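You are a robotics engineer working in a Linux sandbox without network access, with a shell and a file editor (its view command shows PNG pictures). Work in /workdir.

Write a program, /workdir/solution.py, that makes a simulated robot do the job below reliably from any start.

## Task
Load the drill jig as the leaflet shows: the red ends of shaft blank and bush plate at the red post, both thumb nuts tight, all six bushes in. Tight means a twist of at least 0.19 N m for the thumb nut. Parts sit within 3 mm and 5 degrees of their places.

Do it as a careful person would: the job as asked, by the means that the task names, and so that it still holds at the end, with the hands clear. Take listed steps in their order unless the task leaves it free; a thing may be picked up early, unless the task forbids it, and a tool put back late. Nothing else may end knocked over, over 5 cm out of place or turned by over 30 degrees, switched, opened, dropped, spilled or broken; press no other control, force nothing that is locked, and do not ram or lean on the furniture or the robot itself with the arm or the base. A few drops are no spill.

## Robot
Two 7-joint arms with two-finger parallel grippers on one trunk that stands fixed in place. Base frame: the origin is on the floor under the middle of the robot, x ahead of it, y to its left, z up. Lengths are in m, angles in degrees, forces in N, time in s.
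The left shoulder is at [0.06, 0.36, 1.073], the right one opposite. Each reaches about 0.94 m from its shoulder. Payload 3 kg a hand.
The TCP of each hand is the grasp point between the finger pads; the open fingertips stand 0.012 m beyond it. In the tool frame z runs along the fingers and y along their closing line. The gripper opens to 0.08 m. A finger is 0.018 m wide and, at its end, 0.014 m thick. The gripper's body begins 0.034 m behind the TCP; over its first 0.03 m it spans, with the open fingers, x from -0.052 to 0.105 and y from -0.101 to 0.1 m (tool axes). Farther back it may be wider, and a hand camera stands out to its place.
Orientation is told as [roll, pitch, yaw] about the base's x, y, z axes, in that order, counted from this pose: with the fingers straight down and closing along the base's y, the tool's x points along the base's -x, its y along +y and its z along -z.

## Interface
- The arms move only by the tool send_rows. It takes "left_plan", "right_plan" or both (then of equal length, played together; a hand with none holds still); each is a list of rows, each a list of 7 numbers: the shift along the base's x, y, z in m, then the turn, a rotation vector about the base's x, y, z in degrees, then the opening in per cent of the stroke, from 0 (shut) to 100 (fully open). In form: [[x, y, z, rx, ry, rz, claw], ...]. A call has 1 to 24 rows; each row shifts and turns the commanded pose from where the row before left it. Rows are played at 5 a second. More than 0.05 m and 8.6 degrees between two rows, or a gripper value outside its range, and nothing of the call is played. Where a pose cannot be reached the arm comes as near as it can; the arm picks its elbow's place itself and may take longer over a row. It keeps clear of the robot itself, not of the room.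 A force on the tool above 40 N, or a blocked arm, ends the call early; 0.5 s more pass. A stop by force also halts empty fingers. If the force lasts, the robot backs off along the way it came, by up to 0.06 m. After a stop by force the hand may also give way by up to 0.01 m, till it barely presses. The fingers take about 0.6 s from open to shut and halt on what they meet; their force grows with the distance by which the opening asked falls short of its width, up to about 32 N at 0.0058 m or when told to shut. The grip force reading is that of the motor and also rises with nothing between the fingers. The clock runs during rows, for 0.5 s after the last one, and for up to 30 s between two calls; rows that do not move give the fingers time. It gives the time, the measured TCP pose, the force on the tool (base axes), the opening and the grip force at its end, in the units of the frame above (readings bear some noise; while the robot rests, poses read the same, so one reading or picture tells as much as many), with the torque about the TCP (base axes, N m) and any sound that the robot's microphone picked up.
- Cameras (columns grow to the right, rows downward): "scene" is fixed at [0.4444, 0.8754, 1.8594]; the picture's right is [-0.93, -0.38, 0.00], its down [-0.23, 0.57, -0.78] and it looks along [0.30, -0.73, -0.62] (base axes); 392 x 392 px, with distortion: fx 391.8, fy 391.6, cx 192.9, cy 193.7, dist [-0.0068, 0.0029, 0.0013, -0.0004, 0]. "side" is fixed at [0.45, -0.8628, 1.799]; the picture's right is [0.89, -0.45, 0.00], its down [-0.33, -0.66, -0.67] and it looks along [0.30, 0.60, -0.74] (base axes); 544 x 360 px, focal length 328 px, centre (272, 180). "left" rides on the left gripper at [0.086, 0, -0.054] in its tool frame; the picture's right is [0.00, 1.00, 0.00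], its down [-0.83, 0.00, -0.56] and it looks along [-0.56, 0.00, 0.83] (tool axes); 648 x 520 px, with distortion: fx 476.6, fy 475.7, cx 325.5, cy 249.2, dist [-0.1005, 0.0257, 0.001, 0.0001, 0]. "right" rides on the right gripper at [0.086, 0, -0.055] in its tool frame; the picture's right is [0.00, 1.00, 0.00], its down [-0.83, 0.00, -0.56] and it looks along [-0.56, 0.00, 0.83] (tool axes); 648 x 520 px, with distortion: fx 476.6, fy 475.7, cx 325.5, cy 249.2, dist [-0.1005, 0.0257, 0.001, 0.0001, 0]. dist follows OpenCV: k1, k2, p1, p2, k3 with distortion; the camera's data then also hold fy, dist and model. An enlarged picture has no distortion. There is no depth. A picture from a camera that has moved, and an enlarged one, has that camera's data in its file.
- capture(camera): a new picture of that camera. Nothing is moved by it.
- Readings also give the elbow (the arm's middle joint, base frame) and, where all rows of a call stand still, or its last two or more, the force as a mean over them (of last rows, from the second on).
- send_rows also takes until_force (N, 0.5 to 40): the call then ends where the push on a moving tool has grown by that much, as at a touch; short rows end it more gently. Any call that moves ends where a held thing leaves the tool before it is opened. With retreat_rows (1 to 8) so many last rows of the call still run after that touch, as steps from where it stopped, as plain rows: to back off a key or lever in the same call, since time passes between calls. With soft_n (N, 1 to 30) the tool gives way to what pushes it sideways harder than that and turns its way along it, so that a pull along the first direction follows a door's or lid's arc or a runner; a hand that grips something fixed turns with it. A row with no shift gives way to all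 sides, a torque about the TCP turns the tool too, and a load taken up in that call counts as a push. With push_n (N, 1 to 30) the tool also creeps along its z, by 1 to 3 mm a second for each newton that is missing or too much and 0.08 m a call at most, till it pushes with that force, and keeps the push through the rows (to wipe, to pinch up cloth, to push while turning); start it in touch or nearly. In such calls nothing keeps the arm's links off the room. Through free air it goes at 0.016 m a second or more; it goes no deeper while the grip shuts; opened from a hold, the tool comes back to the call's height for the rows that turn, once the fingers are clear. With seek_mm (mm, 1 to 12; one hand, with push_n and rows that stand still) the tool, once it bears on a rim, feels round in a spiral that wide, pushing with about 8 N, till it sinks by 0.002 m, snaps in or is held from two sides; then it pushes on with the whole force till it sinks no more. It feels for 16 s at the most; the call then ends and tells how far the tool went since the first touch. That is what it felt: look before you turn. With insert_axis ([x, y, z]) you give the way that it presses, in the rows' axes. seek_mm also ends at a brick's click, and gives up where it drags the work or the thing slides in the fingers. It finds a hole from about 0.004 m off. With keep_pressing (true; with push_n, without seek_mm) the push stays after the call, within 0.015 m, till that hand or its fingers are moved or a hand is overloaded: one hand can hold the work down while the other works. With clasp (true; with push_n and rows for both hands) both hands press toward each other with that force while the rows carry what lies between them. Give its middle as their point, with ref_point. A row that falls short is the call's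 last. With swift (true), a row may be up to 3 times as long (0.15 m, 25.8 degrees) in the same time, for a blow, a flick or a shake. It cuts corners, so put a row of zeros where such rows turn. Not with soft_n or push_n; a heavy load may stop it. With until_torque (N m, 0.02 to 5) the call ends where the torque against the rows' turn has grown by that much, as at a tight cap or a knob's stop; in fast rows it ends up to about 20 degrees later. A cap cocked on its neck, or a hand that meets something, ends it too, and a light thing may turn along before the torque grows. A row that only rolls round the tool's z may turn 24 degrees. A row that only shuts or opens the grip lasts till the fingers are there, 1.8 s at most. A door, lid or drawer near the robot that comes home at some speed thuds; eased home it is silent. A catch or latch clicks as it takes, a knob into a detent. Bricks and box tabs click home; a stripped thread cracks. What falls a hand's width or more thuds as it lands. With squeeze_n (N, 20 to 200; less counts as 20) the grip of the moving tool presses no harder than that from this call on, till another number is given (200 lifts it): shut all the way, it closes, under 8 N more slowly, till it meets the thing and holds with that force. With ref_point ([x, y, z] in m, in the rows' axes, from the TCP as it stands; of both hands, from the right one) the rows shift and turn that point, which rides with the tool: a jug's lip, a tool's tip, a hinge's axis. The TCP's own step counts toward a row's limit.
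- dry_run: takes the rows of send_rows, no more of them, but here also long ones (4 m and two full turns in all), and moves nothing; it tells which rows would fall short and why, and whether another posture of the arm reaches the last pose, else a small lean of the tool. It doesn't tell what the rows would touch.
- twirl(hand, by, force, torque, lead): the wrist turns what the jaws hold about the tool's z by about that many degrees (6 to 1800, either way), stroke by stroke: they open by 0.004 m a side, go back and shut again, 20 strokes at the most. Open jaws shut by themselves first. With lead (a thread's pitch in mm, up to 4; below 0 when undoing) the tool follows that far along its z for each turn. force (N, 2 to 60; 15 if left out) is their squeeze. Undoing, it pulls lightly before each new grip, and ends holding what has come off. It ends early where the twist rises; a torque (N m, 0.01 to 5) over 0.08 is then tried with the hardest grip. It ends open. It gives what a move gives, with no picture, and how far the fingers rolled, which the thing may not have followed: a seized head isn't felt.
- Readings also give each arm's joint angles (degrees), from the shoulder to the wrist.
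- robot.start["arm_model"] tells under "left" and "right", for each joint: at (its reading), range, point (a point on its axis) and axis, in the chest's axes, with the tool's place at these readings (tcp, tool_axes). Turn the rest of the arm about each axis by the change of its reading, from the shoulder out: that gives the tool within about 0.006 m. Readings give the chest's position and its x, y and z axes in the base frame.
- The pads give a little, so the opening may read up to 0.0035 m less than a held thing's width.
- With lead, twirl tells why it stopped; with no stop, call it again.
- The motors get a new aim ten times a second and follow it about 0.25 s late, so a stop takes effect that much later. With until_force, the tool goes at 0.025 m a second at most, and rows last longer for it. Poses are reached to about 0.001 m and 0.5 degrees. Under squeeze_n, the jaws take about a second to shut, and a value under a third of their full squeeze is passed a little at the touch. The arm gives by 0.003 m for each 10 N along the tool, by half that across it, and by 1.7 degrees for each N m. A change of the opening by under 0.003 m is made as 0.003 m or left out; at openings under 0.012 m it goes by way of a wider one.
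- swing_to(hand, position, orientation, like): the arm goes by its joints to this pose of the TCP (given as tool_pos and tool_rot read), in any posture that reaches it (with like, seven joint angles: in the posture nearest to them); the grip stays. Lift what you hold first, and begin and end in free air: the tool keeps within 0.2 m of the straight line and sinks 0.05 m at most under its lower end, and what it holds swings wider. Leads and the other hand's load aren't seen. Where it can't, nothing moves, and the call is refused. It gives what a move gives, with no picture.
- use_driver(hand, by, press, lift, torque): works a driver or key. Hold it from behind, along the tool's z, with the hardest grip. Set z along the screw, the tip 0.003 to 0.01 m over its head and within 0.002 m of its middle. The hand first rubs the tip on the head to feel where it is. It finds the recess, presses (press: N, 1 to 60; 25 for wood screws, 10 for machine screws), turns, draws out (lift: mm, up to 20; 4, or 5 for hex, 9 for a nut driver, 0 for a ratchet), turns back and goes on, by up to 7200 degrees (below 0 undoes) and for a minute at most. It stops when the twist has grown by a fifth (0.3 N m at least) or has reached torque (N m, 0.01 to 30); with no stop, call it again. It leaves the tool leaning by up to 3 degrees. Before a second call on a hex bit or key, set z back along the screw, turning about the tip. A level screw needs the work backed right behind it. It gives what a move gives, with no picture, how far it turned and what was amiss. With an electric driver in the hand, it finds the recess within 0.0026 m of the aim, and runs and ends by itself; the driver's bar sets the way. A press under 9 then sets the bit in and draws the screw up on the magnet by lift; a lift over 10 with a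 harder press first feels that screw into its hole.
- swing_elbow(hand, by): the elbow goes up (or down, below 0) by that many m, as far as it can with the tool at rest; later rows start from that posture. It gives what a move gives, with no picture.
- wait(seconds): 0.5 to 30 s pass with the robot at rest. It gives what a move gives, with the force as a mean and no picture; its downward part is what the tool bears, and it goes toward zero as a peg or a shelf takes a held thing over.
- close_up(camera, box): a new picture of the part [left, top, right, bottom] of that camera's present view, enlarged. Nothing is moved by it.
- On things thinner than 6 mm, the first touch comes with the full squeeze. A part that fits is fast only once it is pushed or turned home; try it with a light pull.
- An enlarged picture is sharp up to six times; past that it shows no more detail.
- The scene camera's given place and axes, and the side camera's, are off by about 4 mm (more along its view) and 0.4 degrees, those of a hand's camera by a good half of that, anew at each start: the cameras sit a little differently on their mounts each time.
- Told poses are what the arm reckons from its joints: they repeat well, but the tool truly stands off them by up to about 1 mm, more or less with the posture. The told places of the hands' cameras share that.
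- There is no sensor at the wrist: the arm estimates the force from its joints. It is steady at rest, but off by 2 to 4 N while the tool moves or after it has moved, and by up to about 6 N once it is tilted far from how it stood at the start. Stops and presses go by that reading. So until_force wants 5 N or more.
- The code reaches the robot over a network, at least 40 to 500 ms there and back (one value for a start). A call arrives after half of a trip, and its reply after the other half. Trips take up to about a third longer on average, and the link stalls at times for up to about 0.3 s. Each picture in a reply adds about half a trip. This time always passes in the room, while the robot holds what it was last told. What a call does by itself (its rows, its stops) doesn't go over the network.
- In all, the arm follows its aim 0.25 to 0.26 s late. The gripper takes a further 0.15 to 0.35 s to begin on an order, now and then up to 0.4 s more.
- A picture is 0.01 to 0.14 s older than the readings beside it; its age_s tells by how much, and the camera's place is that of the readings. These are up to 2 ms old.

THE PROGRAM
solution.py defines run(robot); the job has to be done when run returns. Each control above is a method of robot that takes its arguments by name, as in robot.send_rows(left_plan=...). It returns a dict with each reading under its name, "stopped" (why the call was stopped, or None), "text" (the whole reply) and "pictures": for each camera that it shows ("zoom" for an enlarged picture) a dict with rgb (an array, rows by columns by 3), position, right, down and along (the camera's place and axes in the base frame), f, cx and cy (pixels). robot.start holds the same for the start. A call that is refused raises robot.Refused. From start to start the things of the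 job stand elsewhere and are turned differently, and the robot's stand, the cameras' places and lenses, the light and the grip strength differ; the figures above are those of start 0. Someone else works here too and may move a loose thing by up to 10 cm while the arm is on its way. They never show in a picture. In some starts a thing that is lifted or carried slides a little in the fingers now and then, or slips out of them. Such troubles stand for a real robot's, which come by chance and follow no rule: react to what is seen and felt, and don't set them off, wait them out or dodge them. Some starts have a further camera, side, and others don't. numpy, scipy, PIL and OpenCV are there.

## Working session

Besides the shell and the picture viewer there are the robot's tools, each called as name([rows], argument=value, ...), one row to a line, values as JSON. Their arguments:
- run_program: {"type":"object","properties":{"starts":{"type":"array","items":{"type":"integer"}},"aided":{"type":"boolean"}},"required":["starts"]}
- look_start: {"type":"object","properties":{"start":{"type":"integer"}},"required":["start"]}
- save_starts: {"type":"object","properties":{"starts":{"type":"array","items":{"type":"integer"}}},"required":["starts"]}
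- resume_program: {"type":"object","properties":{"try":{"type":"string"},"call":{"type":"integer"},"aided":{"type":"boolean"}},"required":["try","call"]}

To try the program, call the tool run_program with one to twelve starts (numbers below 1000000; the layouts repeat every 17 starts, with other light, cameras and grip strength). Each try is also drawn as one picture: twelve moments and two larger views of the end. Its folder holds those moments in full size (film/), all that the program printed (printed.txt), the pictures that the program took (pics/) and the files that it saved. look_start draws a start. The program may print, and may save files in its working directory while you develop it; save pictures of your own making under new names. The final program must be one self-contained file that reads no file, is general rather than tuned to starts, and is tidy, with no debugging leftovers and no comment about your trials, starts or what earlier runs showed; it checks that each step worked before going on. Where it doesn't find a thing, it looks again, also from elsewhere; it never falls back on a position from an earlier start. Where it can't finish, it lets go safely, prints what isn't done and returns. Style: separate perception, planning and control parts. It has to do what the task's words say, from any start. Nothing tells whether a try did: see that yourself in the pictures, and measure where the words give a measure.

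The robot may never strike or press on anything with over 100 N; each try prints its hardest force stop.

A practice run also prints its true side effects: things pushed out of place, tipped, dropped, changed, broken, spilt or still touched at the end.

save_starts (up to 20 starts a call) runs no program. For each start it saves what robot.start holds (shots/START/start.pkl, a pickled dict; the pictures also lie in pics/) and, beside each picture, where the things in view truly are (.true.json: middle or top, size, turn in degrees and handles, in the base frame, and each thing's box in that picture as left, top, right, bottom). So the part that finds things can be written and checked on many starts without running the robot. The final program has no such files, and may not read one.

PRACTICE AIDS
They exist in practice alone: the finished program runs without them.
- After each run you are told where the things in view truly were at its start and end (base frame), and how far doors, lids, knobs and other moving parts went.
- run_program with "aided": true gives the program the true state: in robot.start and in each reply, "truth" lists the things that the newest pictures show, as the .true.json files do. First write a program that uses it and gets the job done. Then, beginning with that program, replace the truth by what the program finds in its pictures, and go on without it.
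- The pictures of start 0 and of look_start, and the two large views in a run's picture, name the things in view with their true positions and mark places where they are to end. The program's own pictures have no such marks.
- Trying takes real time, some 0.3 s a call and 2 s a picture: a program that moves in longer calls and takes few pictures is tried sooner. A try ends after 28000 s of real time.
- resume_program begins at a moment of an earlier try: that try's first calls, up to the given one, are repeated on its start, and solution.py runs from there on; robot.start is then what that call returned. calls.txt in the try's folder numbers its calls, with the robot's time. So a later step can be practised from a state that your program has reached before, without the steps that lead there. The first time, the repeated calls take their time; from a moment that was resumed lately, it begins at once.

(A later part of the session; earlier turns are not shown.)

run_program(starts=[80,81,82,83,84,85,86,87,88,89])

```text
start 80: the program ran to its end; ended at 2038 s after 713 calls; force stops 0; side effects: none; picture: runs/047_start80/film.png
truly, at the start (base frame, m): vee block middle [0.563, -0.548, 0.815], turned -21.0 degrees; vee block middle [0.637, -0.631, 0.815], turned 138.0 degrees; shaft blank middle [0.524, -0.33, 0.819], turned 90.0 degrees; bush plate middle [0.588, -0.33, 0.806], turned 90.0 degrees; drill bush middle [0.658, -0.058, 0.81], turned 129.0 degrees; drill bush middle [0.539, -0.053, 0.81], turned -39.0 degrees; drill bush middle [0.68, -0.097, 0.81], turned 25.0 degrees; drill bush middle [0.557, -0.116, 0.81], turned 12.0 degrees; drill bush middle [0.73, -0.052, 0.81], turned -14.0 degrees; drill bush middle [0.743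, -0.176, 0.81], turned 116.0 degrees; thumb nut middle [0.527, -0.156, 0.807], turned 17.0 degrees; thumb nut middle [0.521, -0.491, 0.807], turned 58.0 degrees; yellow plug middle [0.6, 0.026, 0.806], turned -180.0 degrees; blue plug middle [0.571, 0.021, 0.806], turned -180.0 degrees; red plug middle [0.544, 0.026, 0.806], turned 0.0 degrees; green plug middle [0.513, 0.021, 0.806], turned -180.0 degrees
truly, at the end (base frame, m): vee block middle [0.672, -0.384, 0.825], turned -90.0 degrees; vee block middle [0.672, -0.268, 0.825], turned 90.0 degrees; shaft blank middle [0.672, -0.331, 0.838], turned -90.0 degrees; bush plate middle [0.672, -0.33, 0.849], turned -90.0 degrees; drill bush middle [0.672, -0.308, 0.855], turned 111.0 degrees; drill bush middle [0.672, -0.402, 0.855], turned -60.0 degrees; drill bush middle [0.672, -0.362, 0.855], turned -24.0 degrees; drill bush middle [0.672, -0.335, 0.855], turned 82.0 degrees; drill bush middle [0.672, -0.281, 0.855], turned -95.0 degrees; drill bush middle [0.672, -0.254, 0.855], turned -134.0 degrees; thumb nut middle [0.672, -0.464, 0.862], turned -13.0 degrees; thumb nut middle [0.672, -0.196, 0.862], turned 31.0 degrees; idle roller middle [0.822, -0.51, 0.85], turned to 0.0 degrees (shut 0.0, open 360.0); power key of the roller stand middle [0.792, -0.51, 0.821], slid to -0.0 (shut 0.0, open 0.002); driven roller middle [0.849, -0.51, 0.85], turned to 0.0 degrees (shut 0.0, open 360.0); reject crate middle [0.87, -0.19, 0.837], turned -90.0 degrees
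truly, parts that move: idle roller turns from 0 (shut) to 360 (open) degrees: 0 at the start, 0 to 0 on the way, 0 at the end; power key of the roller stand slides from 0 (shut) to 2 (open) mm: -0 at the start, -0 to -0 on the way, -0 at the end; driven roller turns from 0 (shut) to 360 (open) degrees: 0 at the start, 0 to 0 on the way, 0 at the end
Setback: the drill bush slipped out of the fingers.
The jig is loaded.

start 81: the program ran to its end; ended at 1616 s after 539 calls; force stops 0; side effects: none; picture: runs/047_start81/film.png
truly, at the start (base frame, m): vee block middle [0.676, -0.546, 0.815], turned -93.0 degrees; vee block middle [0.634, -0.487, 0.815], turned -29.0 degrees; shaft blank middle [0.474, -0.28, 0.819], turned 90.0 degrees; bush plate middle [0.543, -0.3, 0.806], turned -96.0 degrees; drill bush middle [0.659, 0.06, 0.81], turned 104.0 degrees; drill bush middle [0.568, -0.015, 0.81], turned 115.0 degrees; drill bush middle [0.589, -0.112, 0.81], turned -16.0 degrees; drill bush middle [0.661, -0.031, 0.81], turned 145.0 degrees; drill bush middle [0.692, -0.103, 0.81], turned 17.0 degrees; drill bush middle [0.64, -0.077, 0.807], turned -155.0 degrees; thumb nut middle [0.475, -0.005, 0.807], turned -113.0 degrees; thumb nut middle [0.515, -0.538, 0.807], turned 138.0 degrees; green plug middle [0.463, 0.071, 0.806], turned 180.0 degrees; red plug middle [0.494, 0.076, 0.806], turned 0.0 degrees; blue plug middle [0.521, 0.071, 0.806], turned 180.0 degrees; yellow plug middle [0.55, 0.076, 0.806], turned 180.0 degrees
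truly, at the end (base frame, m): vee block middle [0.622, -0.218, 0.825], turned -90.0 degrees; vee block middle [0.622, -0.334, 0.825], turned -90.0 degrees; shaft blank middle [0.622, -0.281, 0.838], turned -90.0 degrees; bush plate middle [0.622, -0.28, 0.849], turned -90.0 degrees; drill bush middle [0.622, -0.286, 0.855], turned 174.0 degrees; drill bush middle [0.622, -0.313, 0.855], turned 121.0 degrees; drill bush middle [0.622, -0.233, 0.855], turned -14.0 degrees; drill bush middle [0.622, -0.259, 0.855], turned -145.0 degrees; drill bush middle [0.622, -0.352, 0.855], turned 118.0 degrees; drill bush middle [0.626, -0.205, 0.863], turned -67.0 degrees; thumb nut middle [0.622, -0.146, 0.862], turned -143.0 degrees; thumb nut middle [0.622, -0.414, 0.862], turned 104.0 degrees; idle roller middle [0.771, -0.46, 0.85], turned to 0.0 degrees (shut 0.0, open 360.0); power key of the roller stand middle [0.742, -0.46, 0.821], slid to -0.0 (shut 0.0, open 0.002); driven roller middle [0.798, -0.46, 0.85], turned to 0.0 degrees (shut 0.0, open 360.0); reject crate middle [0.82, -0.14, 0.837], turned -90.0 degrees
truly, parts that move: idle roller turns from 0 (shut) to 360 (open) degrees: 0 at the start, 0 to 0 on the way, 0 at the end; power key of the roller stand slides from 0 (shut) to 2 (open) mm: -0 at the start, -0 to -0 on the way, -0 at the end; driven roller turns from 0 (shut) to 360 (open) degrees: 0 at the start, 0 to 0 on the way, 0 at the end; right bench drawer slides from 0 (shut) to 340 (open) mm: 0 at the start, 0 to 0 on the way, 0 at the end
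The jig is loaded.

start 82: the program ran to its end; ended at 1757 s after 640 calls; force stops 0; side effects: none; picture: runs/047_start82/film.png
truly, at the start (base frame, m): vee block middle [0.54, -0.519, 0.815], turned -83.0 degrees; vee block middle [0.683, -0.546, 0.815], turned 143.0 degrees; shaft blank middle [0.474, -0.28, 0.819], turned 90.0 degrees; bush plate middle [0.538, -0.28, 0.806], turned -88.0 degrees; drill bush middle [0.577, 0.018, 0.81], turned 141.0 degrees; drill bush middle [0.532, -0.115, 0.808], turned -177.0 degrees; drill bush middle [0.452, -0.001, 0.81], turned 65.0 degrees; drill bush middle [0.622, -0.105, 0.808], turned 179.0 degrees; drill bush middle [0.661, -0.017, 0.81], turned 109.0 degrees; drill bush middle [0.658, 0.029, 0.81], turned 35.0 degrees; thumb nut middle [0.472, -0.068, 0.807], turned 42.0 degrees; thumb nut middle [0.476, -0.448, 0.807], turned -67.0 degrees; green plug middle [0.463, 0.071, 0.806], turned -180.0 degrees; red plug middle [0.494, 0.076, 0.806], turned 0.0 degrees; idle roller middle [0.772, -0.46, 0.85], turned to 0.0 degrees (shut 0.0, open 360.0); power key of the roller stand middle [0.742, -0.46, 0.821], slid to -0.0 (shut 0.0, open 0.002)
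truly, at the end (base frame, m): vee block middle [0.622, -0.334, 0.825], turned -90.0 degrees; vee block middle [0.622, -0.218, 0.825], turned 90.0 degrees; shaft blank middle [0.622, -0.279, 0.838], turned -90.0 degrees; bush plate middle [0.622, -0.28, 0.849], turned -90.0 degrees; drill bush middle [0.622, -0.231, 0.855], turned 140.0 degrees; drill bush middle [0.622, -0.205, 0.855], turned 117.0 degrees; drill bush middle [0.623, -0.313, 0.855], turned 54.0 degrees; drill bush middle [0.622, -0.258, 0.855], turned 106.0 degrees; drill bush middle [0.623, -0.352, 0.855], turned 49.0 degrees; drill bush middle [0.622, -0.285, 0.855], turned 147.0 degrees; thumb nut middle [0.622, -0.146, 0.862], turned 5.0 degrees; thumb nut middle [0.622, -0.414, 0.862], turned -105.0 degrees; idle roller middle [0.772, -0.46, 0.85], turned to 0.0 degrees (shut 0.0, open 360.0); driven roller middle [0.798, -0.46, 0.85], turned to 0.0 degrees (shut 0.0, open 360.0); reject crate middle [0.82, -0.14, 0.837], turned -90.0 degrees
truly, parts that move: idle roller turns from 0 (shut) to 360 (open) degrees: 0 at the start, 0 to 0 on the way, 0 at the end; power key of the roller stand slides from 0 (shut) to 2 (open) mm: -0 at the start, -0 to -0 on the way, -0 at the end; driven roller turns from 0 (shut) to 360 (open) degrees: 0 at the start, 0 to 0 on the way, 0 at the end; right bench drawer slides from 0 (shut) to 340 (open) mm: 0 at the start, 0 to 0 on the way, 0 at the end
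Setback: the drill bush is no longer there.
The jig is loaded.

start 83: the program ran to its end; ended at 1758 s after 666 calls; force stops 0; side effects: none; picture: runs/047_start83/film.png
truly, at the start (base frame, m): vee block middle [0.65, -0.473, 0.815], turned 71.0 degrees; vee block middle [0.531, -0.495, 0.815], turned -6.0 degrees; shaft blank middle [0.474, -0.28, 0.819], turned 90.0 degrees; bush plate middle [0.536, -0.301, 0.806], turned -91.0 degrees; drill bush middle [0.583, -0.122, 0.81], turned 151.0 degrees; drill bush middle [0.503, -0.082, 0.81], turned 37.0 degrees; drill bush middle [0.661, 0.053, 0.81], turned -77.0 degrees; drill bush middle [0.51, 0.021, 0.81], turned 60.0 degrees; drill bush middle [0.667, 0.013, 0.81], turned -84.0 degrees; drill bush middle [0.595, 0.035, 0.81], turned -87.0 degrees; thumb nut middle [0.45, -0.071, 0.807], turned -8.0 degrees; thumb nut middle [0.466, -0.543, 0.807], turned 150.0 degrees; yellow plug middle [0.55, 0.076, 0.806], turned 180.0 degrees; blue plug middle [0.521, 0.071, 0.806], turned 180.0 degrees; red plug middle [0.494, 0.076, 0.806], turned 0.0 degrees; green plug middle [0.463, 0.071, 0.806], turned 180.0 degrees
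truly, at the end (base frame, m): vee block middle [0.622, -0.334, 0.825], turned 90.0 degrees; vee block middle [0.622, -0.218, 0.825], turned -90.0 degrees; shaft blank middle [0.622, -0.28, 0.838], turned -90.0 degrees; bush plate middle [0.622, -0.28, 0.849], turned -90.0 degrees; drill bush middle [0.622, -0.233, 0.855], turned 114.0 degrees; drill bush middle [0.622, -0.205, 0.855], turned -46.0 degrees; drill bush middle [0.622, -0.259, 0.855], turned -37.0 degrees; drill bush middle [0.623, -0.286, 0.855], turned -1.0 degrees; drill bush middle [0.622, -0.353, 0.855], turned -84.0 degrees; drill bush middle [0.623, -0.313, 0.855], turned -47.0 degrees; thumb nut middle [0.622, -0.414, 0.862], turned -42.0 degrees; thumb nut middle [0.622, -0.146, 0.862], turned 123.0 degrees; idle roller middle [0.771, -0.46, 0.85], turned to 0.0 degrees (shut 0.0, open 360.0); power key of the roller stand middle [0.742, -0.46, 0.821], slid to -0.0 (shut 0.0, open 0.002); driven roller middle [0.798, -0.46, 0.85], turned to 0.0 degrees (shut 0.0, open 360.0); reject crate middle [0.82, -0.14, 0.837], turned -90.0 degrees
truly, parts that move: idle roller turns from 0 (shut) to 360 (open) degrees: 0 at the start, 0 to 0 on the way, 0 at the end; power key of the roller stand slides from 0 (shut) to 2 (open) mm: -0 at the start, -0 to -0 on the way, -0 at the end; driven roller turns from 0 (shut) to 360 (open) degrees: 0 at the start, 0 to 0 on the way, 0 at the end; right bench drawer slides from 0 (shut) to 340 (open) mm: 0 at the start, 0 to 0 on the way, 0 at the end
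Setback: the bush plate slipped out of the fingers.
Setback: the bush plate slipped out of the fingers.
Setback: the drill bush is no longer there.
The jig is loaded.

start 84: the program ran to its end; ended at 1330 s after 495 calls; force stops 0; side effects: none; picture: runs/047_start84/film.png
truly, at the start (base frame, m): vee block middle [0.574, -0.477, 0.815], turned 83.0 degrees; vee block middle [0.781, -0.427, 0.815], turned -134.0 degrees; shaft blank middle [0.574, -0.23, 0.819], turned 90.0 degrees; bush plate middle [0.632, -0.327, 0.806], turned -89.0 degrees; drill bush middle [0.672, -0.052, 0.81], turned 44.0 degrees; drill bush middle [0.599, 0.066, 0.81], turned -53.0 degrees; drill bush middle [0.754, 0.092, 0.81], turned -78.0 degrees; drill bush middle [0.688, 0.057, 0.81], turned 79.0 degrees; drill bush middle [0.761, -0.02, 0.81], turned 114.0 degrees; drill bush middle [0.637, 0.075, 0.81], turned -5.0 degrees; thumb nut middle [0.562, -0.028, 0.807], turned -81.0 degrees; thumb nut middle [0.547, -0.407, 0.807], turned -134.0 degrees; green plug middle [0.563, 0.121, 0.806], turned -180.0 degrees; red plug middle [0.594, 0.126, 0.806], turned 0.0 degrees; blue plug middle [0.621, 0.121, 0.806], turned -180.0 degrees; yellow plug middle [0.65, 0.126, 0.806], turned -180.0 degrees
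truly, at the end (base frame, m): vee block middle [0.722, -0.168, 0.825], turned 90.0 degrees; vee block middle [0.722, -0.284, 0.825], turned -90.0 degrees; shaft blank middle [0.722, -0.229, 0.838], turned -90.0 degrees; bush plate middle [0.722, -0.23, 0.849], turned -90.0 degrees; drill bush middle [0.722, -0.235, 0.855], turned 44.0 degrees; drill bush middle [0.723, -0.301, 0.855], turned -53.0 degrees; drill bush middle [0.722, -0.263, 0.855], turned -118.0 degrees; drill bush middle [0.722, -0.154, 0.855], turned -3.0 degrees; drill bush middle [0.722, -0.209, 0.855], turned 94.0 degrees; drill bush middle [0.722, -0.181, 0.855], turned 14.0 degrees; thumb nut middle [0.722, -0.364, 0.862], turned -105.0 degrees; thumb nut middle [0.722, -0.096, 0.862], turned -162.0 degrees; idle roller middle [0.871, -0.41, 0.85], turned to 0.0 degrees (shut 0.0, open 360.0); power key of the roller stand middle [0.842, -0.41, 0.821], slid to -0.0 (shut 0.0, open 0.002); driven roller middle [0.899, -0.41, 0.85], turned to 0.0 degrees (shut 0.0, open 360.0); reject crate middle [0.92, -0.09, 0.837], turned -90.0 degrees
truly, parts that move: idle roller turns from 0 (shut) to 360 (open) degrees: 0 at the start, 0 to 0 on the way, 0 at the end; power key of the roller stand slides from 0 (shut) to 2 (open) mm: -0 at the start, -0 to -0 on the way, -0 at the end; driven roller turns from 0 (shut) to 360 (open) degrees: 0 at the start, 0 to 0 on the way, 0 at the end; right bench drawer slides from 0 (shut) to 340 (open) mm: 0 at the start, 0 to 0 on the way, 0 at the end
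The jig is loaded.

start 85: the program ran to its end; ended at 1530 s after 586 calls; force stops 0; side effects: none; picture: runs/047_start85/film.png
truly, at the start (base frame, m): vee block middle [0.543, -0.488, 0.815], turned -9.0 degrees; vee block middle [0.632, -0.508, 0.815], turned -13.0 degrees; shaft blank middle [0.474, -0.23, 0.819], turned 90.0 degrees; bush plate middle [0.541, -0.266, 0.806], turned -85.0 degrees; drill bush middle [0.534, 0.01, 0.815], turned -90.0 degrees; drill bush middle [0.489, -0.054, 0.81], turned 127.0 degrees; drill bush middle [0.609, 0.091, 0.81], turned 49.0 degrees; drill bush middle [0.57, -0.026, 0.815], turned -90.0 degrees; drill bush middle [0.662, -0.018, 0.81], turned 115.0 degrees; drill bush middle [0.697, -0.103, 0.81], turned 103.0 degrees; thumb nut middle [0.444, -0.014, 0.807], turned 17.0 degrees; thumb nut middle [0.467, -0.471, 0.807], turned -99.0 degrees; green plug middle [0.463, 0.121, 0.806], turned -180.0 degrees; red plug middle [0.494, 0.126, 0.806], turned 0.0 degrees; blue plug middle [0.521, 0.121, 0.806], turned -180.0 degrees; yellow plug middle [0.55, 0.126, 0.806], turned -180.0 degrees
truly, at the end (base frame, m): vee block middle [0.622, -0.168, 0.825], turned -90.0 degrees; vee block middle [0.622, -0.284, 0.825], turned 90.0 degrees; shaft blank middle [0.622, -0.23, 0.838], turned -90.0 degrees; bush plate middle [0.622, -0.23, 0.849], turned -90.0 degrees; drill bush middle [0.622, -0.209, 0.855], turned -90.0 degrees; drill bush middle [0.622, -0.302, 0.855], turned 127.0 degrees; drill bush middle [0.622, -0.182, 0.855], turned 49.0 degrees; drill bush middle [0.622, -0.155, 0.855], turned 100.0 degrees; drill bush middle [0.622, -0.236, 0.855], turned -165.0 degrees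; drill bush middle [0.621, -0.263, 0.855], turned 14.0 degrees; thumb nut middle [0.622, -0.096, 0.862], turned -14.0 degrees; thumb nut middle [0.622, -0.364, 0.862], turned -128.0 degrees; idle roller middle [0.772, -0.41, 0.85], turned to 0.0 degrees (shut 0.0, open 360.0); power key of the roller stand middle [0.742, -0.41, 0.821], slid to -0.0 (shut 0.0, open 0.002); driven roller middle [0.798, -0.41, 0.85], turned to 0.0 degrees (shut 0.0, open 360.0); reject crate middle [0.82, -0.09, 0.837], turned -90.0 degrees
truly, parts that move: idle roller turns from 0 (shut) to 360 (open) degrees: 0 at the start, 0 to 0 on the way, 0 at the end; power key of the roller stand slides from 0 (shut) to 2 (open) mm: -0 at the start, -0 to -0 on the way, -0 at the end; driven roller turns from 0 (shut) to 360 (open) degrees: 0 at the start, 0 to 0 on the way, 0 at the end
Setback: the vee block slipped out of the fingers.
Setback: the drill bush slipped out of the fingers.
Setback: the drill bush slipped out of the fingers.
The jig is loaded.

start 86: the program ran to its end; ended at 1543 s after 523 calls; force stops 0; side effects: none; picture: runs/047_start86/film.png
truly, at the start (base frame, m): vee block middle [0.664, -0.514, 0.815], turned -128.0 degrees; vee block middle [0.766, -0.529, 0.815], turned -3.0 degrees; shaft blank middle [0.574, -0.28, 0.819], turned 90.0 degrees; bush plate middle [0.63, -0.269, 0.806], turned 92.0 degrees; drill bush middle [0.67, 0.003, 0.81], turned 127.0 degrees; drill bush middle [0.608, -0.04, 0.81], turned -65.0 degrees; drill bush middle [0.689, -0.107, 0.807], turned 98.0 degrees; drill bush middle [0.761, -0.093, 0.81], turned 46.0 degrees; drill bush middle [0.781, 0.015, 0.81], turned 13.0 degrees; drill bush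 middle [0.775, -0.041, 0.81], turned -138.0 degrees; thumb nut middle [0.541, -0.022, 0.807], turned 35.0 degrees; thumb nut middle [0.54, -0.498, 0.807], turned 178.0 degrees; green plug middle [0.563, 0.071, 0.806], turned -180.0 degrees; red plug middle [0.594, 0.076, 0.806], turned 0.0 degrees; blue plug middle [0.621, 0.071, 0.806], turned -180.0 degrees; yellow plug middle [0.65, 0.076, 0.806], turned -180.0 degrees
truly, at the end (base frame, m): vee block middle [0.722, -0.334, 0.825], turned -90.0 degrees; vee block middle [0.722, -0.218, 0.825], turned -90.0 degrees; shaft blank middle [0.722, -0.281, 0.838], turned -90.0 degrees; bush plate middle [0.722, -0.28, 0.849], turned -90.0 degrees; drill bush middle [0.722, -0.259, 0.855], turned 126.0 degrees; drill bush middle [0.722, -0.313, 0.855], turned -6.0 degrees; drill bush middle [0.722, -0.205, 0.855], turned 9.0 degrees; drill bush middle [0.722, -0.352, 0.855], turned -34.0 degrees; drill bush middle [0.722, -0.232, 0.855], turned -67.0 degrees; drill bush middle [0.722, -0.286, 0.855], turned -48.0 degrees; thumb nut middle [0.722, -0.146, 0.862], turned 8.0 degrees; thumb nut middle [0.722, -0.414, 0.862], turned 151.0 degrees; idle roller middle [0.871, -0.46, 0.85], turned to 0.0 degrees (shut 0.0, open 360.0); power key of the roller stand middle [0.842, -0.46, 0.821], slid to -0.0 (shut 0.0, open 0.002); driven roller middle [0.899, -0.46, 0.85], turned to 0.0 degrees (shut 0.0, open 360.0); reject crate middle [0.92, -0.14, 0.837], turned -90.0 degrees
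truly, parts that move: idle roller turns from 0 (shut) to 360 (open) degrees: 0 at the start, 0 to 0 on the way, 0 at the end; power key of the roller stand slides from 0 (shut) to 2 (open) mm: -0 at the start, -0 to -0 on the way, -0 at the end; driven roller turns from 0 (shut) to 360 (open) degrees: 0 at the start, 0 to 0 on the way, 0 at the end; right bench drawer slides from 0 (shut) to 340 (open) mm: 0 at the start, 0 to 0 on the way, 0 at the end
Setback: the vee block slipped out of the fingers.
The jig is loaded.

start 87: the program ran to its end; ended at 1264 s after 482 calls; force stops 1, the hardest at 40 N; side effects: none; picture: runs/047_start87/film.png
truly, at the start (base frame, m): vee block middle [0.63, -0.249, 0.815], turned -38.0 degrees; vee block middle [0.493, -0.458, 0.815], turned -156.0 degrees; shaft blank middle [0.424, -0.23, 0.819], turned 90.0 degrees; bush plate middle [0.491, -0.249, 0.806], turned -92.0 degrees; drill bush middle [0.484, 0.01, 0.815], turned -90.0 degrees; drill bush middle [0.52, 0.01, 0.815], turned -105.0 degrees; drill bush middle [0.569, 0.06, 0.81], turned 78.0 degrees; drill bush middle [0.609, -0.055, 0.81], turned -173.0 degrees; drill bush middle [0.609, 0.072, 0.81], turned -6.0 degrees; drill bush middle [0.608, 0.009, 0.81], turned -156.0 degrees; thumb nut middle [0.412, -0.013, 0.807], turned 71.0 degrees; thumb nut middle [0.4, -0.47, 0.807], turned -44.0 degrees; green plug middle [0.413, 0.121, 0.806], turned -180.0 degrees; red plug middle [0.444, 0.126, 0.806], turned 0.0 degrees; blue plug middle [0.471, 0.121, 0.806], turned -180.0 degrees; yellow plug middle [0.5, 0.126, 0.806], turned -180.0 degrees
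truly, at the end (base frame, m): vee block middle [0.572, -0.284, 0.825], turned -90.0 degrees; vee block middle [0.572, -0.168, 0.825], turned -90.0 degrees; shaft blank middle [0.572, -0.231, 0.838], turned -90.0 degrees; bush plate middle [0.572, -0.23, 0.849], turned -90.0 degrees; drill bush middle [0.572, -0.156, 0.855], turned -91.0 degrees; drill bush middle [0.572, -0.21, 0.855], turned -110.0 degrees; drill bush middle [0.572, -0.302, 0.855], turned 88.0 degrees; drill bush middle [0.572, -0.264, 0.855], turned 167.0 degrees; drill bush middle [0.572, -0.236, 0.855], turned 104.0 degrees; drill bush middle [0.572, -0.182, 0.855], turned -76.0 degrees; thumb nut middle [0.572, -0.364, 0.862], turned 39.0 degrees; thumb nut middle [0.572, -0.096, 0.862], turned -78.0 degrees; idle roller middle [0.722, -0.41, 0.85], turned to 0.0 degrees (shut 0.0, open 360.0); power key of the roller stand middle [0.692, -0.41, 0.821], slid to -0.0 (shut 0.0, open 0.002); driven roller middle [0.748, -0.41, 0.85], turned to 0.0 degrees (shut 0.0, open 360.0); reject crate middle [0.77, -0.09, 0.837], turned -90.0 degrees
truly, parts that move: idle roller turns from 0 (shut) to 360 (open) degrees: 0 at the start, 0 to 0 on the way, 0 at the end; power key of the roller stand slides from 0 (shut) to 2 (open) mm: -0 at the start, -0 to -0 on the way, -0 at the end; driven roller turns from 0 (shut) to 360 (open) degrees: 0 at the start, 0 to 0 on the way, 0 at the end; right bench drawer slides from 0 (shut) to 340 (open) mm: 0 at the start, 0 to 0 on the way, 0 at the end
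Setback: the vee block is no longer there.
The jig is loaded.

start 88: the program ran to its end; ended at 1986 s after 713 calls; force stops 0; side effects: none; picture: runs/047_start88/film.png
truly, at the start (base frame, m): vee block middle [0.733, -0.267, 0.815], turned -25.0 degrees; vee block middle [0.586, -0.53, 0.815], turned 135.0 degrees; shaft blank middle [0.524, -0.28, 0.819], turned 90.0 degrees; bush plate middle [0.577, -0.278, 0.806], turned -88.0 degrees; drill bush middle [0.584, -0.04, 0.815], turned -90.0 degrees; drill bush middle [0.584, -0.076, 0.815], turned -90.0 degrees; drill bush middle [0.744, 0.007, 0.81], turned -125.0 degrees; drill bush middle [0.695, -0.034, 0.808], turned -93.0 degrees; drill bush middle [0.702, -0.106, 0.808], turned -8.0 degrees; drill bush middle [0.634, 0.03, 0.81], turned 32.0 degrees; thumb nut middle [0.51, 0.007, 0.807], turned 46.0 degrees; thumb nut middle [0.497, -0.481, 0.807], turned -141.0 degrees; yellow plug middle [0.6, 0.076, 0.806], turned -180.0 degrees; blue plug middle [0.571, 0.071, 0.806], turned -180.0 degrees; red plug middle [0.544, 0.076, 0.806], turned 0.0 degrees; green plug middle [0.513, 0.071, 0.806], turned -180.0 degrees
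truly, at the end (base frame, m): vee block middle [0.672, -0.218, 0.825], turned -90.0 degrees; vee block middle [0.672, -0.334, 0.825], turned 90.0 degrees; shaft blank middle [0.672, -0.279, 0.838], turned -90.0 degrees; bush plate middle [0.672, -0.28, 0.849], turned -90.0 degrees; drill bush middle [0.672, -0.313, 0.855], turned 48.0 degrees; drill bush middle [0.672, -0.232, 0.855], turned -6.0 degrees; drill bush middle [0.672, -0.352, 0.855], turned -25.0 degrees; drill bush middle [0.672, -0.259, 0.855], turned 129.0 degrees; drill bush middle [0.672, -0.205, 0.855], turned 117.0 degrees; drill bush middle [0.672, -0.286, 0.855], turned 32.0 degrees; thumb nut middle [0.672, -0.146, 0.862], turned 23.0 degrees; thumb nut middle [0.672, -0.414, 0.862], turned -165.0 degrees; idle roller middle [0.822, -0.46, 0.85], turned to 0.0 degrees (shut 0.0, open 360.0); power key of the roller stand middle [0.792, -0.46, 0.821], slid to -0.0 (shut 0.0, open 0.002); driven roller middle [0.848, -0.46, 0.85], turned to 0.0 degrees (shut 0.0, open 360.0); reject crate middle [0.87, -0.14, 0.837], turned -90.0 degrees
truly, parts that move: idle roller turns from 0 (shut) to 360 (open) degrees: 0 at the start, 0 to 0 on the way, 0 at the end; power key of the roller stand slides from 0 (shut) to 2 (open) mm: -0 at the start, -0 to -0 on the way, -0 at the end; driven roller turns from 0 (shut) to 360 (open) degrees: 0 at the start, 0 to 0 on the way, 0 at the end; right bench drawer slides from 0 (shut) to 340 (open) mm: 0 at the start, 0 to 0 on the way, 0 at the end
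Setback: the drill bush slipped out of the fingers.
Setback: the vee block is no longer there.
Setback: the drill bush slipped out of the fingers.
The jig is loaded.

start 89: the program ran to its end; ended at 1852 s after 675 calls; force stops 0; side effects: none; picture: runs/047_start89/film.png
truly, at the start (base frame, m): vee block middle [0.746, -0.367, 0.815], turned -52.0 degrees; vee block middle [0.624, -0.418, 0.815], turned -16.0 degrees; shaft blank middle [0.524, -0.23, 0.819], turned 90.0 degrees; bush plate middle [0.566, -0.21, 0.806], turned -88.0 degrees; drill bush middle [0.592, 0.044, 0.808], turned 0.0 degrees; drill bush middle [0.584, -0.026, 0.815], turned -90.0 degrees; drill bush middle [0.738, 0.0, 0.81], turned 12.0 degrees; drill bush middle [0.622, -0.062, 0.807], turned 61.0 degrees; drill bush middle [0.521, -0.002, 0.81], turned 52.0 degrees; drill bush middle [0.679, 0.11, 0.81], turned -44.0 degrees; thumb nut middle [0.504, -0.056, 0.807], turned -77.0 degrees; thumb nut middle [0.57, -0.401, 0.807], turned -113.0 degrees; green plug middle [0.513, 0.121, 0.806], turned -180.0 degrees; red plug middle [0.544, 0.126, 0.806], turned 0.0 degrees; blue plug middle [0.571, 0.121, 0.806], turned -180.0 degrees; yellow plug middle [0.6, 0.126, 0.806], turned -180.0 degrees
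truly, at the end (base frame, m): vee block middle [0.672, -0.168, 0.825], turned -90.0 degrees; vee block middle [0.672, -0.284, 0.825], turned -90.0 degrees; shaft blank middle [0.672, -0.23, 0.838], turned -90.0 degrees; bush plate middle [0.672, -0.23, 0.849], turned -90.0 degrees; drill bush middle [0.671, -0.209, 0.855], turned -171.0 degrees; drill bush middle [0.671, -0.182, 0.855], turned -119.0 degrees; drill bush middle [0.671, -0.236, 0.855], turned -101.0 degrees; drill bush middle [0.671, -0.155, 0.855], turned 102.0 degrees; drill bush middle [0.672, -0.302, 0.855], turned 74.0 degrees; drill bush middle [0.672, -0.264, 0.855], turned -114.0 degrees; thumb nut middle [0.672, -0.096, 0.862], turned -107.0 degrees; thumb nut middle [0.672, -0.364, 0.862], turned -141.0 degrees; idle roller middle [0.822, -0.41, 0.85], turned to 0.0 degrees (shut 0.0, open 360.0); power key of the roller stand middle [0.792, -0.41, 0.821], slid to -0.0 (shut 0.0, open 0.002); driven roller middle [0.848, -0.41, 0.85], turned to 0.0 degrees (shut 0.0, open 360.0); reject crate middle [0.87, -0.09, 0.837], turned -90.0 degrees
truly, parts that move: power key of the roller stand slides from 0 (shut) to 2 (open) mm: -0 at the start, -0 to -0 on the way, -0 at the end; idle roller turns from 0 (shut) to 360 (open) degrees: 0 at the start, 0 to 0 on the way, 0 at the end; driven roller turns from 0 (shut) to 360 (open) degrees: 0 at the start, 0 to 0 on the way, 0 at the end; right bench drawer slides from 0 (shut) to 340 (open) mm: 0 at the start, 0 to 0 on the way, 0 at the end
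Setback: the fingers didn't close on the drill bush.
The jig is loaded.
```

```bash
cd /workdir; cmp solution.py dev/plain_v27.py && echo same; ls runs/047_start81; cat runs/047_start81/printed.txt | tail -30; wc -l runs/047_start81/calls.txt; ls runs/047_start81/pics | tail -40; cat src/80_job.py
```

```text
same
calls.txt
film
film.png
pics
printed.txt
solution.py
The jig is loaded.
539 runs/047_start81/calls.txt
482_zoom.json
482_zoom.png
484_zoom.json
484_zoom.png
486_zoom.json
486_zoom.png
493_zoom.json
493_zoom.png
497_right.json
497_right.png
506_zoom.json
506_zoom.png
509_zoom.json
509_zoom.png
516_zoom.json
516_zoom.png
524_zoom.json
524_zoom.png
526_zoom.json
526_zoom.png
530_zoom.json
530_zoom.png
533_zoom.json
533_zoom.png
536_zoom.json
536_zoom.png
547_zoom.json
547_zoom.png
552_right.json
552_right.png
561_zoom.json
561_zoom.png
563_zoom.json
563_zoom.png
571_zoom.json
571_zoom.png
575_right.json
575_right.png
584_zoom.json
584_zoom.png
# ======================================================================================
# The job
# ======================================================================================

PARKED_LEFT = Pose([0.38, 0.45, 1.2], hand_rot(0))
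OVERVIEWS = ((0.58, -0.27), (0.62, -0.08), (0.62, -0.46), (0.74, -0.27), (0.46, -0.2))
# Views of the bench round the jig: the place looked at, from the jig's middle; yaw, tilt and distance.
SURVEY = ((-0.04, -0.22, 0, 22, 0.32), (-0.04, -0.10, 90, 5, 0.26), (-0.02, -0.20, 180, 10, 0.30),
          (-0.05, 0.0, 180, 34, 0.30), (0.0, 0.10, 180, 10, 0.28), (0.0, 0.24, 180, 12, 0.28),
          (-0.04, 0.07, 90, 10, 0.24), (-0.04, 0.06, 0, 0, 0.26), (-0.03, 0.26, 0, 0, 0.30),
          (-0.04, 0.31, -65, 20, 0.30), (0.0, 0.30, -90, 12, 0.26), (-0.04, 0.20, -65, 34, 0.30),
          (-0.04, -0.08, -85, 5, 0.24))
SPARE_ATTEMPTS, SURVEYS_FOR_ROOM = 12, 4


class Job:
    def __init__(self, robot):
        self.robot, self.hand = robot, Hand(robot)
        self.open_seats = {step.kind: list(step.seats) for step in STEPS}
        self.looks_round, self.lost_at, self.failures, self.faults = 0, {}, [], []

    @property
    def bench(self):
        return self.hand.bench

    # ---- finding the things

    def find_jig(self):
        grid = Grid((0.3, -0.7), (1.0, 0.2), 3 * MM)
        for x, y in OVERVIEWS:
            self.hand.go_to_see(np.array([x, y, BENCH_HEIGHT]), 0, 22, 0.52)
            found = match_pattern(JIG, [self.hand.look()], grid, BENCH_HEIGHT, 1)
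            if found and found[0][1] > 0.82:
                return found[0][0]
        raise Setback("the jig is not to be seen")

    def survey_views(self, jig_place):
        """Views all round the jig; each further survey looks from somewhere else."""
        *shift, more_yaw = np.sin(np.array([2.4, 1.3, 4.0]) * self.looks_round) * [0.025, 0.025, 20]
        self.looks_round += 1
        self.hand.arm.opening, views = STROKE, []
        for dx, dy, yaw, tilt, distance in SURVEY:
            if self.hand.go_to_see(jig_place + [*np.add(shift, (dx, dy)), 10 * MM], yaw + more_yaw, tilt, distance):
                views.append(self.hand.look())
        return views

    def survey(self):
        """Map the bench, and find each part that isn't known yet."""
        if self.bench is None:
            rough = self.find_jig()
            views = self.survey_views(rough.pos)
            self.hand.bench = locate_jig(views, rough)
            if self.bench is None:
                raise Setback("the jig can't be measured")
        else:
            views = self.survey_views(self.bench.jig.pose.pos)
        self.bench.remap(views)
        for kind in self.open_seats:
            if self.missing(kind):
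                self.look_for(kind, views)
        self.bench.surveys += 1

    def troubles(self, thing):
        """How many attempts of this step have failed where the thing is."""
        return sum(norm(thing.middle - pose.pos) < 25 * MM for pose in self.failures)

    def missing(self, kind):
        """Whether too few things of this kind are known. One that keeps failing may be something else."""
        return sum(self.troubles(thing) < 3 for thing in self.bench.loose(kind)) < len(self.open_seats[kind])

    def look_for(self, kind, views):
        """Examine the likely places in turn; if a thing was lost, the sure ones and those nearest to it first."""
        candidates = self.bench.candidates(kind, views)
        if kind in self.lost_at:
            candidates = sorted(candidates, key=lambda it: (not is_sure(it), norm((it.mark - self.lost_at[kind])[:2])))
        for candidate in candidates:
            self.examine(candidate, views)
            if not self.missing(kind):
                return

    def examine(self, candidate, wide_views=()):
        """Note the thing, if it lies about there. A small one needs close views, a long one those of a survey."""
        kind, bench = candidate.kind, self.bench
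        if all(norm((thing.middle - candidate.middle)[:2]) > 10 * MM for thing in bench.loose(kind)):
            thing = self.look_closely(candidate) if kind in SMALL_KINDS else bench.recognise(candidate, wide_views)
            if thing:
                bench.add(thing)

    def look_closely(self, thing):
        """The small thing that lies about there, or None. If it was at the rim of the views, look at it anew."""
        for _ in range(2):
            views, aim = self.hand.views_of(thing.kind, thing.pose), thing.middle
            thing = self.bench.recognise(thing, views)
            if thing is None or norm((thing.middle - aim)[:2]) < 12 * MM:
                break
        return thing

    def next_thing(self, kind):
        """The loose thing of this kind to go on with: one that lies on its side first, a troublesome one last."""
        def rank(thing):
            place = -thing.middle[2] if kind is BUSH else self.bench.distance_to_jig(thing)
            return self.troubles(thing), thing.upright, place

        for _ in range(2):
            if not self.bench.loose(kind):
                self.survey()
        if not self.bench.loose(kind):
            raise Setback(f"no {kind.name} is to be seen")
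        return min(self.bench.loose(kind), key=rank)

    # ---- the steps

    def sits_in(self, thing, seat):
        """Whether the thing is seen in its seat, from where the hand stands or else from nearby."""
        hand = self.hand
        return (is_seated(thing, [hand.look_round(thing.kind, seat)], seat, self.bench)
                or is_seated(thing, hand.views_of(thing.kind, seat), seat, self.bench))

    def seat_one(self, step, thing, transfer):
        hand = self.hand
        seat = hand.insert(step)
        tight = step.kind is NUT and hand.screw_down(seat)
        if hand.load:
            hand.let_go()
        hand.rise()
        if not self.sits_in(thing, seat):
            if not tight:
                raise Setback(f"the {step.kind.name} doesn't sit in its place")
            self.faults.append("a thumb nut is tight but doesn't seem to be down")
        elif step.kind is NUT and not tight:
            self.faults.append("a thumb nut is not tight")
        self.note_seated(thing, transfer.seat)

    def note_seated(self, thing, seat):
        thing.pose, thing.seated = self.bench.jig.pose @ seat, True
        self.open_seats[thing.kind].remove(seat)

    def move_aside(self, thing, move):
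        hand = self.hand
        if isinstance(move, Slide):
            hand.slide(move)
        else:
            hand.take(thing, move)
            if isinstance(move, Turnover):
                hand.turn_over(move)
            else:
                hand.set_down(move.target)
        self.look_again(thing)

    def carry_out(self, step, thing, move):
        if move.seat is None:
            self.move_aside(thing, move)
        else:
            self.hand.take(thing, move)
            self.seat_one(step, thing, move)
        self.hand.arm.raise_elbow()

    def attempt(self, step, thing, move):
        """Carry out a move. After a setback, get the hand free and empty, look again, and give False."""
        hand = self.hand
        try:
            self.carry_out(step, thing, move)
            return True
        except Setback as setback:
            print(f"Setback: {setback}.")
        try:
            hand.rise(25 * MM)
            if hand.load:
                hand.set_down(hand.planner(thing).place_for(hand.load))
        except Setback as setback:
            print(f"Setback: {setback}.")
        if hand.load:
            raise Setback(f"the {step.kind.name} can't be put down")
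        hand.arm.raise_elbow()
        self.look_again(thing)
        return False

    def look_again(self, thing):
        """Forget where a thing is, and look for it where it was last, then all round."""
        self.bench.things = [other for other in self.bench.things if other is not thing]
        self.lost_at[thing.kind] = thing.mark
        self.examine(self.bench.fallen(thing))
        if self.missing(thing.kind):
            self.survey()

    def clear_tight_places(self, step):
        """Move aside, while the jig is still low, those of a later step's things that it would hem in."""
        for _ in range(3):
            moves = ((thing, self.hand.planner(thing).early_move(step)) for thing in self.bench.loose(step.kind))
            if all(self.attempt(step, thing, move) for thing, move in moves if move):
                return

    def do_step(self, step):
        """Fill the step's seats."""
        seats, self.failures, stuck = self.open_seats[step.kind], [], 0
        for _ in range(2 * len(seats) + SPARE_ATTEMPTS):
            thing = self.next_thing(step.kind)
            seat = self.bench.seat_of(thing, seats)
            move = None if seat else self.hand.planner(thing).next_move(step, seats, self.failures)
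            stuck = 0 if seat or move else stuck + 1
            if seat:
                self.note_seated(thing, seat)
            elif stuck > SURVEYS_FOR_ROOM:
                raise Setback(f"the {step.kind.name} lies where the hand can't get at it")
            elif stuck:
                print(f"Setback: the hand has no room at the {step.kind.name}.")
                self.failures.append(Pose(thing.middle))
                self.bench.things.remove(thing)
                self.survey()
            elif not self.attempt(step, thing, move):
                self.failures.append(move.pick)
            if not seats:
                return
        raise Setback(f"too many attempts at the {step.kind.name} have failed")

    def clear_off(self):
        hand = self.hand
        if hand.load:
            hand.arm.feel_down(hand.arm.pose.shifted(-0.2 * Z), 6.0)
            hand.let_go()
        hand.arm.rise_clear()

    def run(self):
        try:
            Arm(self.robot, "left").move(PARKED_LEFT)
            self.survey()
            if any(map(self.missing, self.open_seats)):
                self.survey()
            for step in STEPS:
                if step.kind in (NUT, BUSH):
                    self.clear_tight_places(step)
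            for step in STEPS:
                self.do_step(step)
        except (Setback, self.robot.Refused) as trouble:
            print(f"Stopped: {trouble}.")
        self.clear_off()
        self.faults += [f"{len(seats)} x {kind.name} not in place" for kind, seats in self.open_seats.items() if seats]
        print("Not done: " + "; ".join(self.faults) + "." if self.faults else "The jig is loaded.")


def run(robot):
    Job(robot).run()
```

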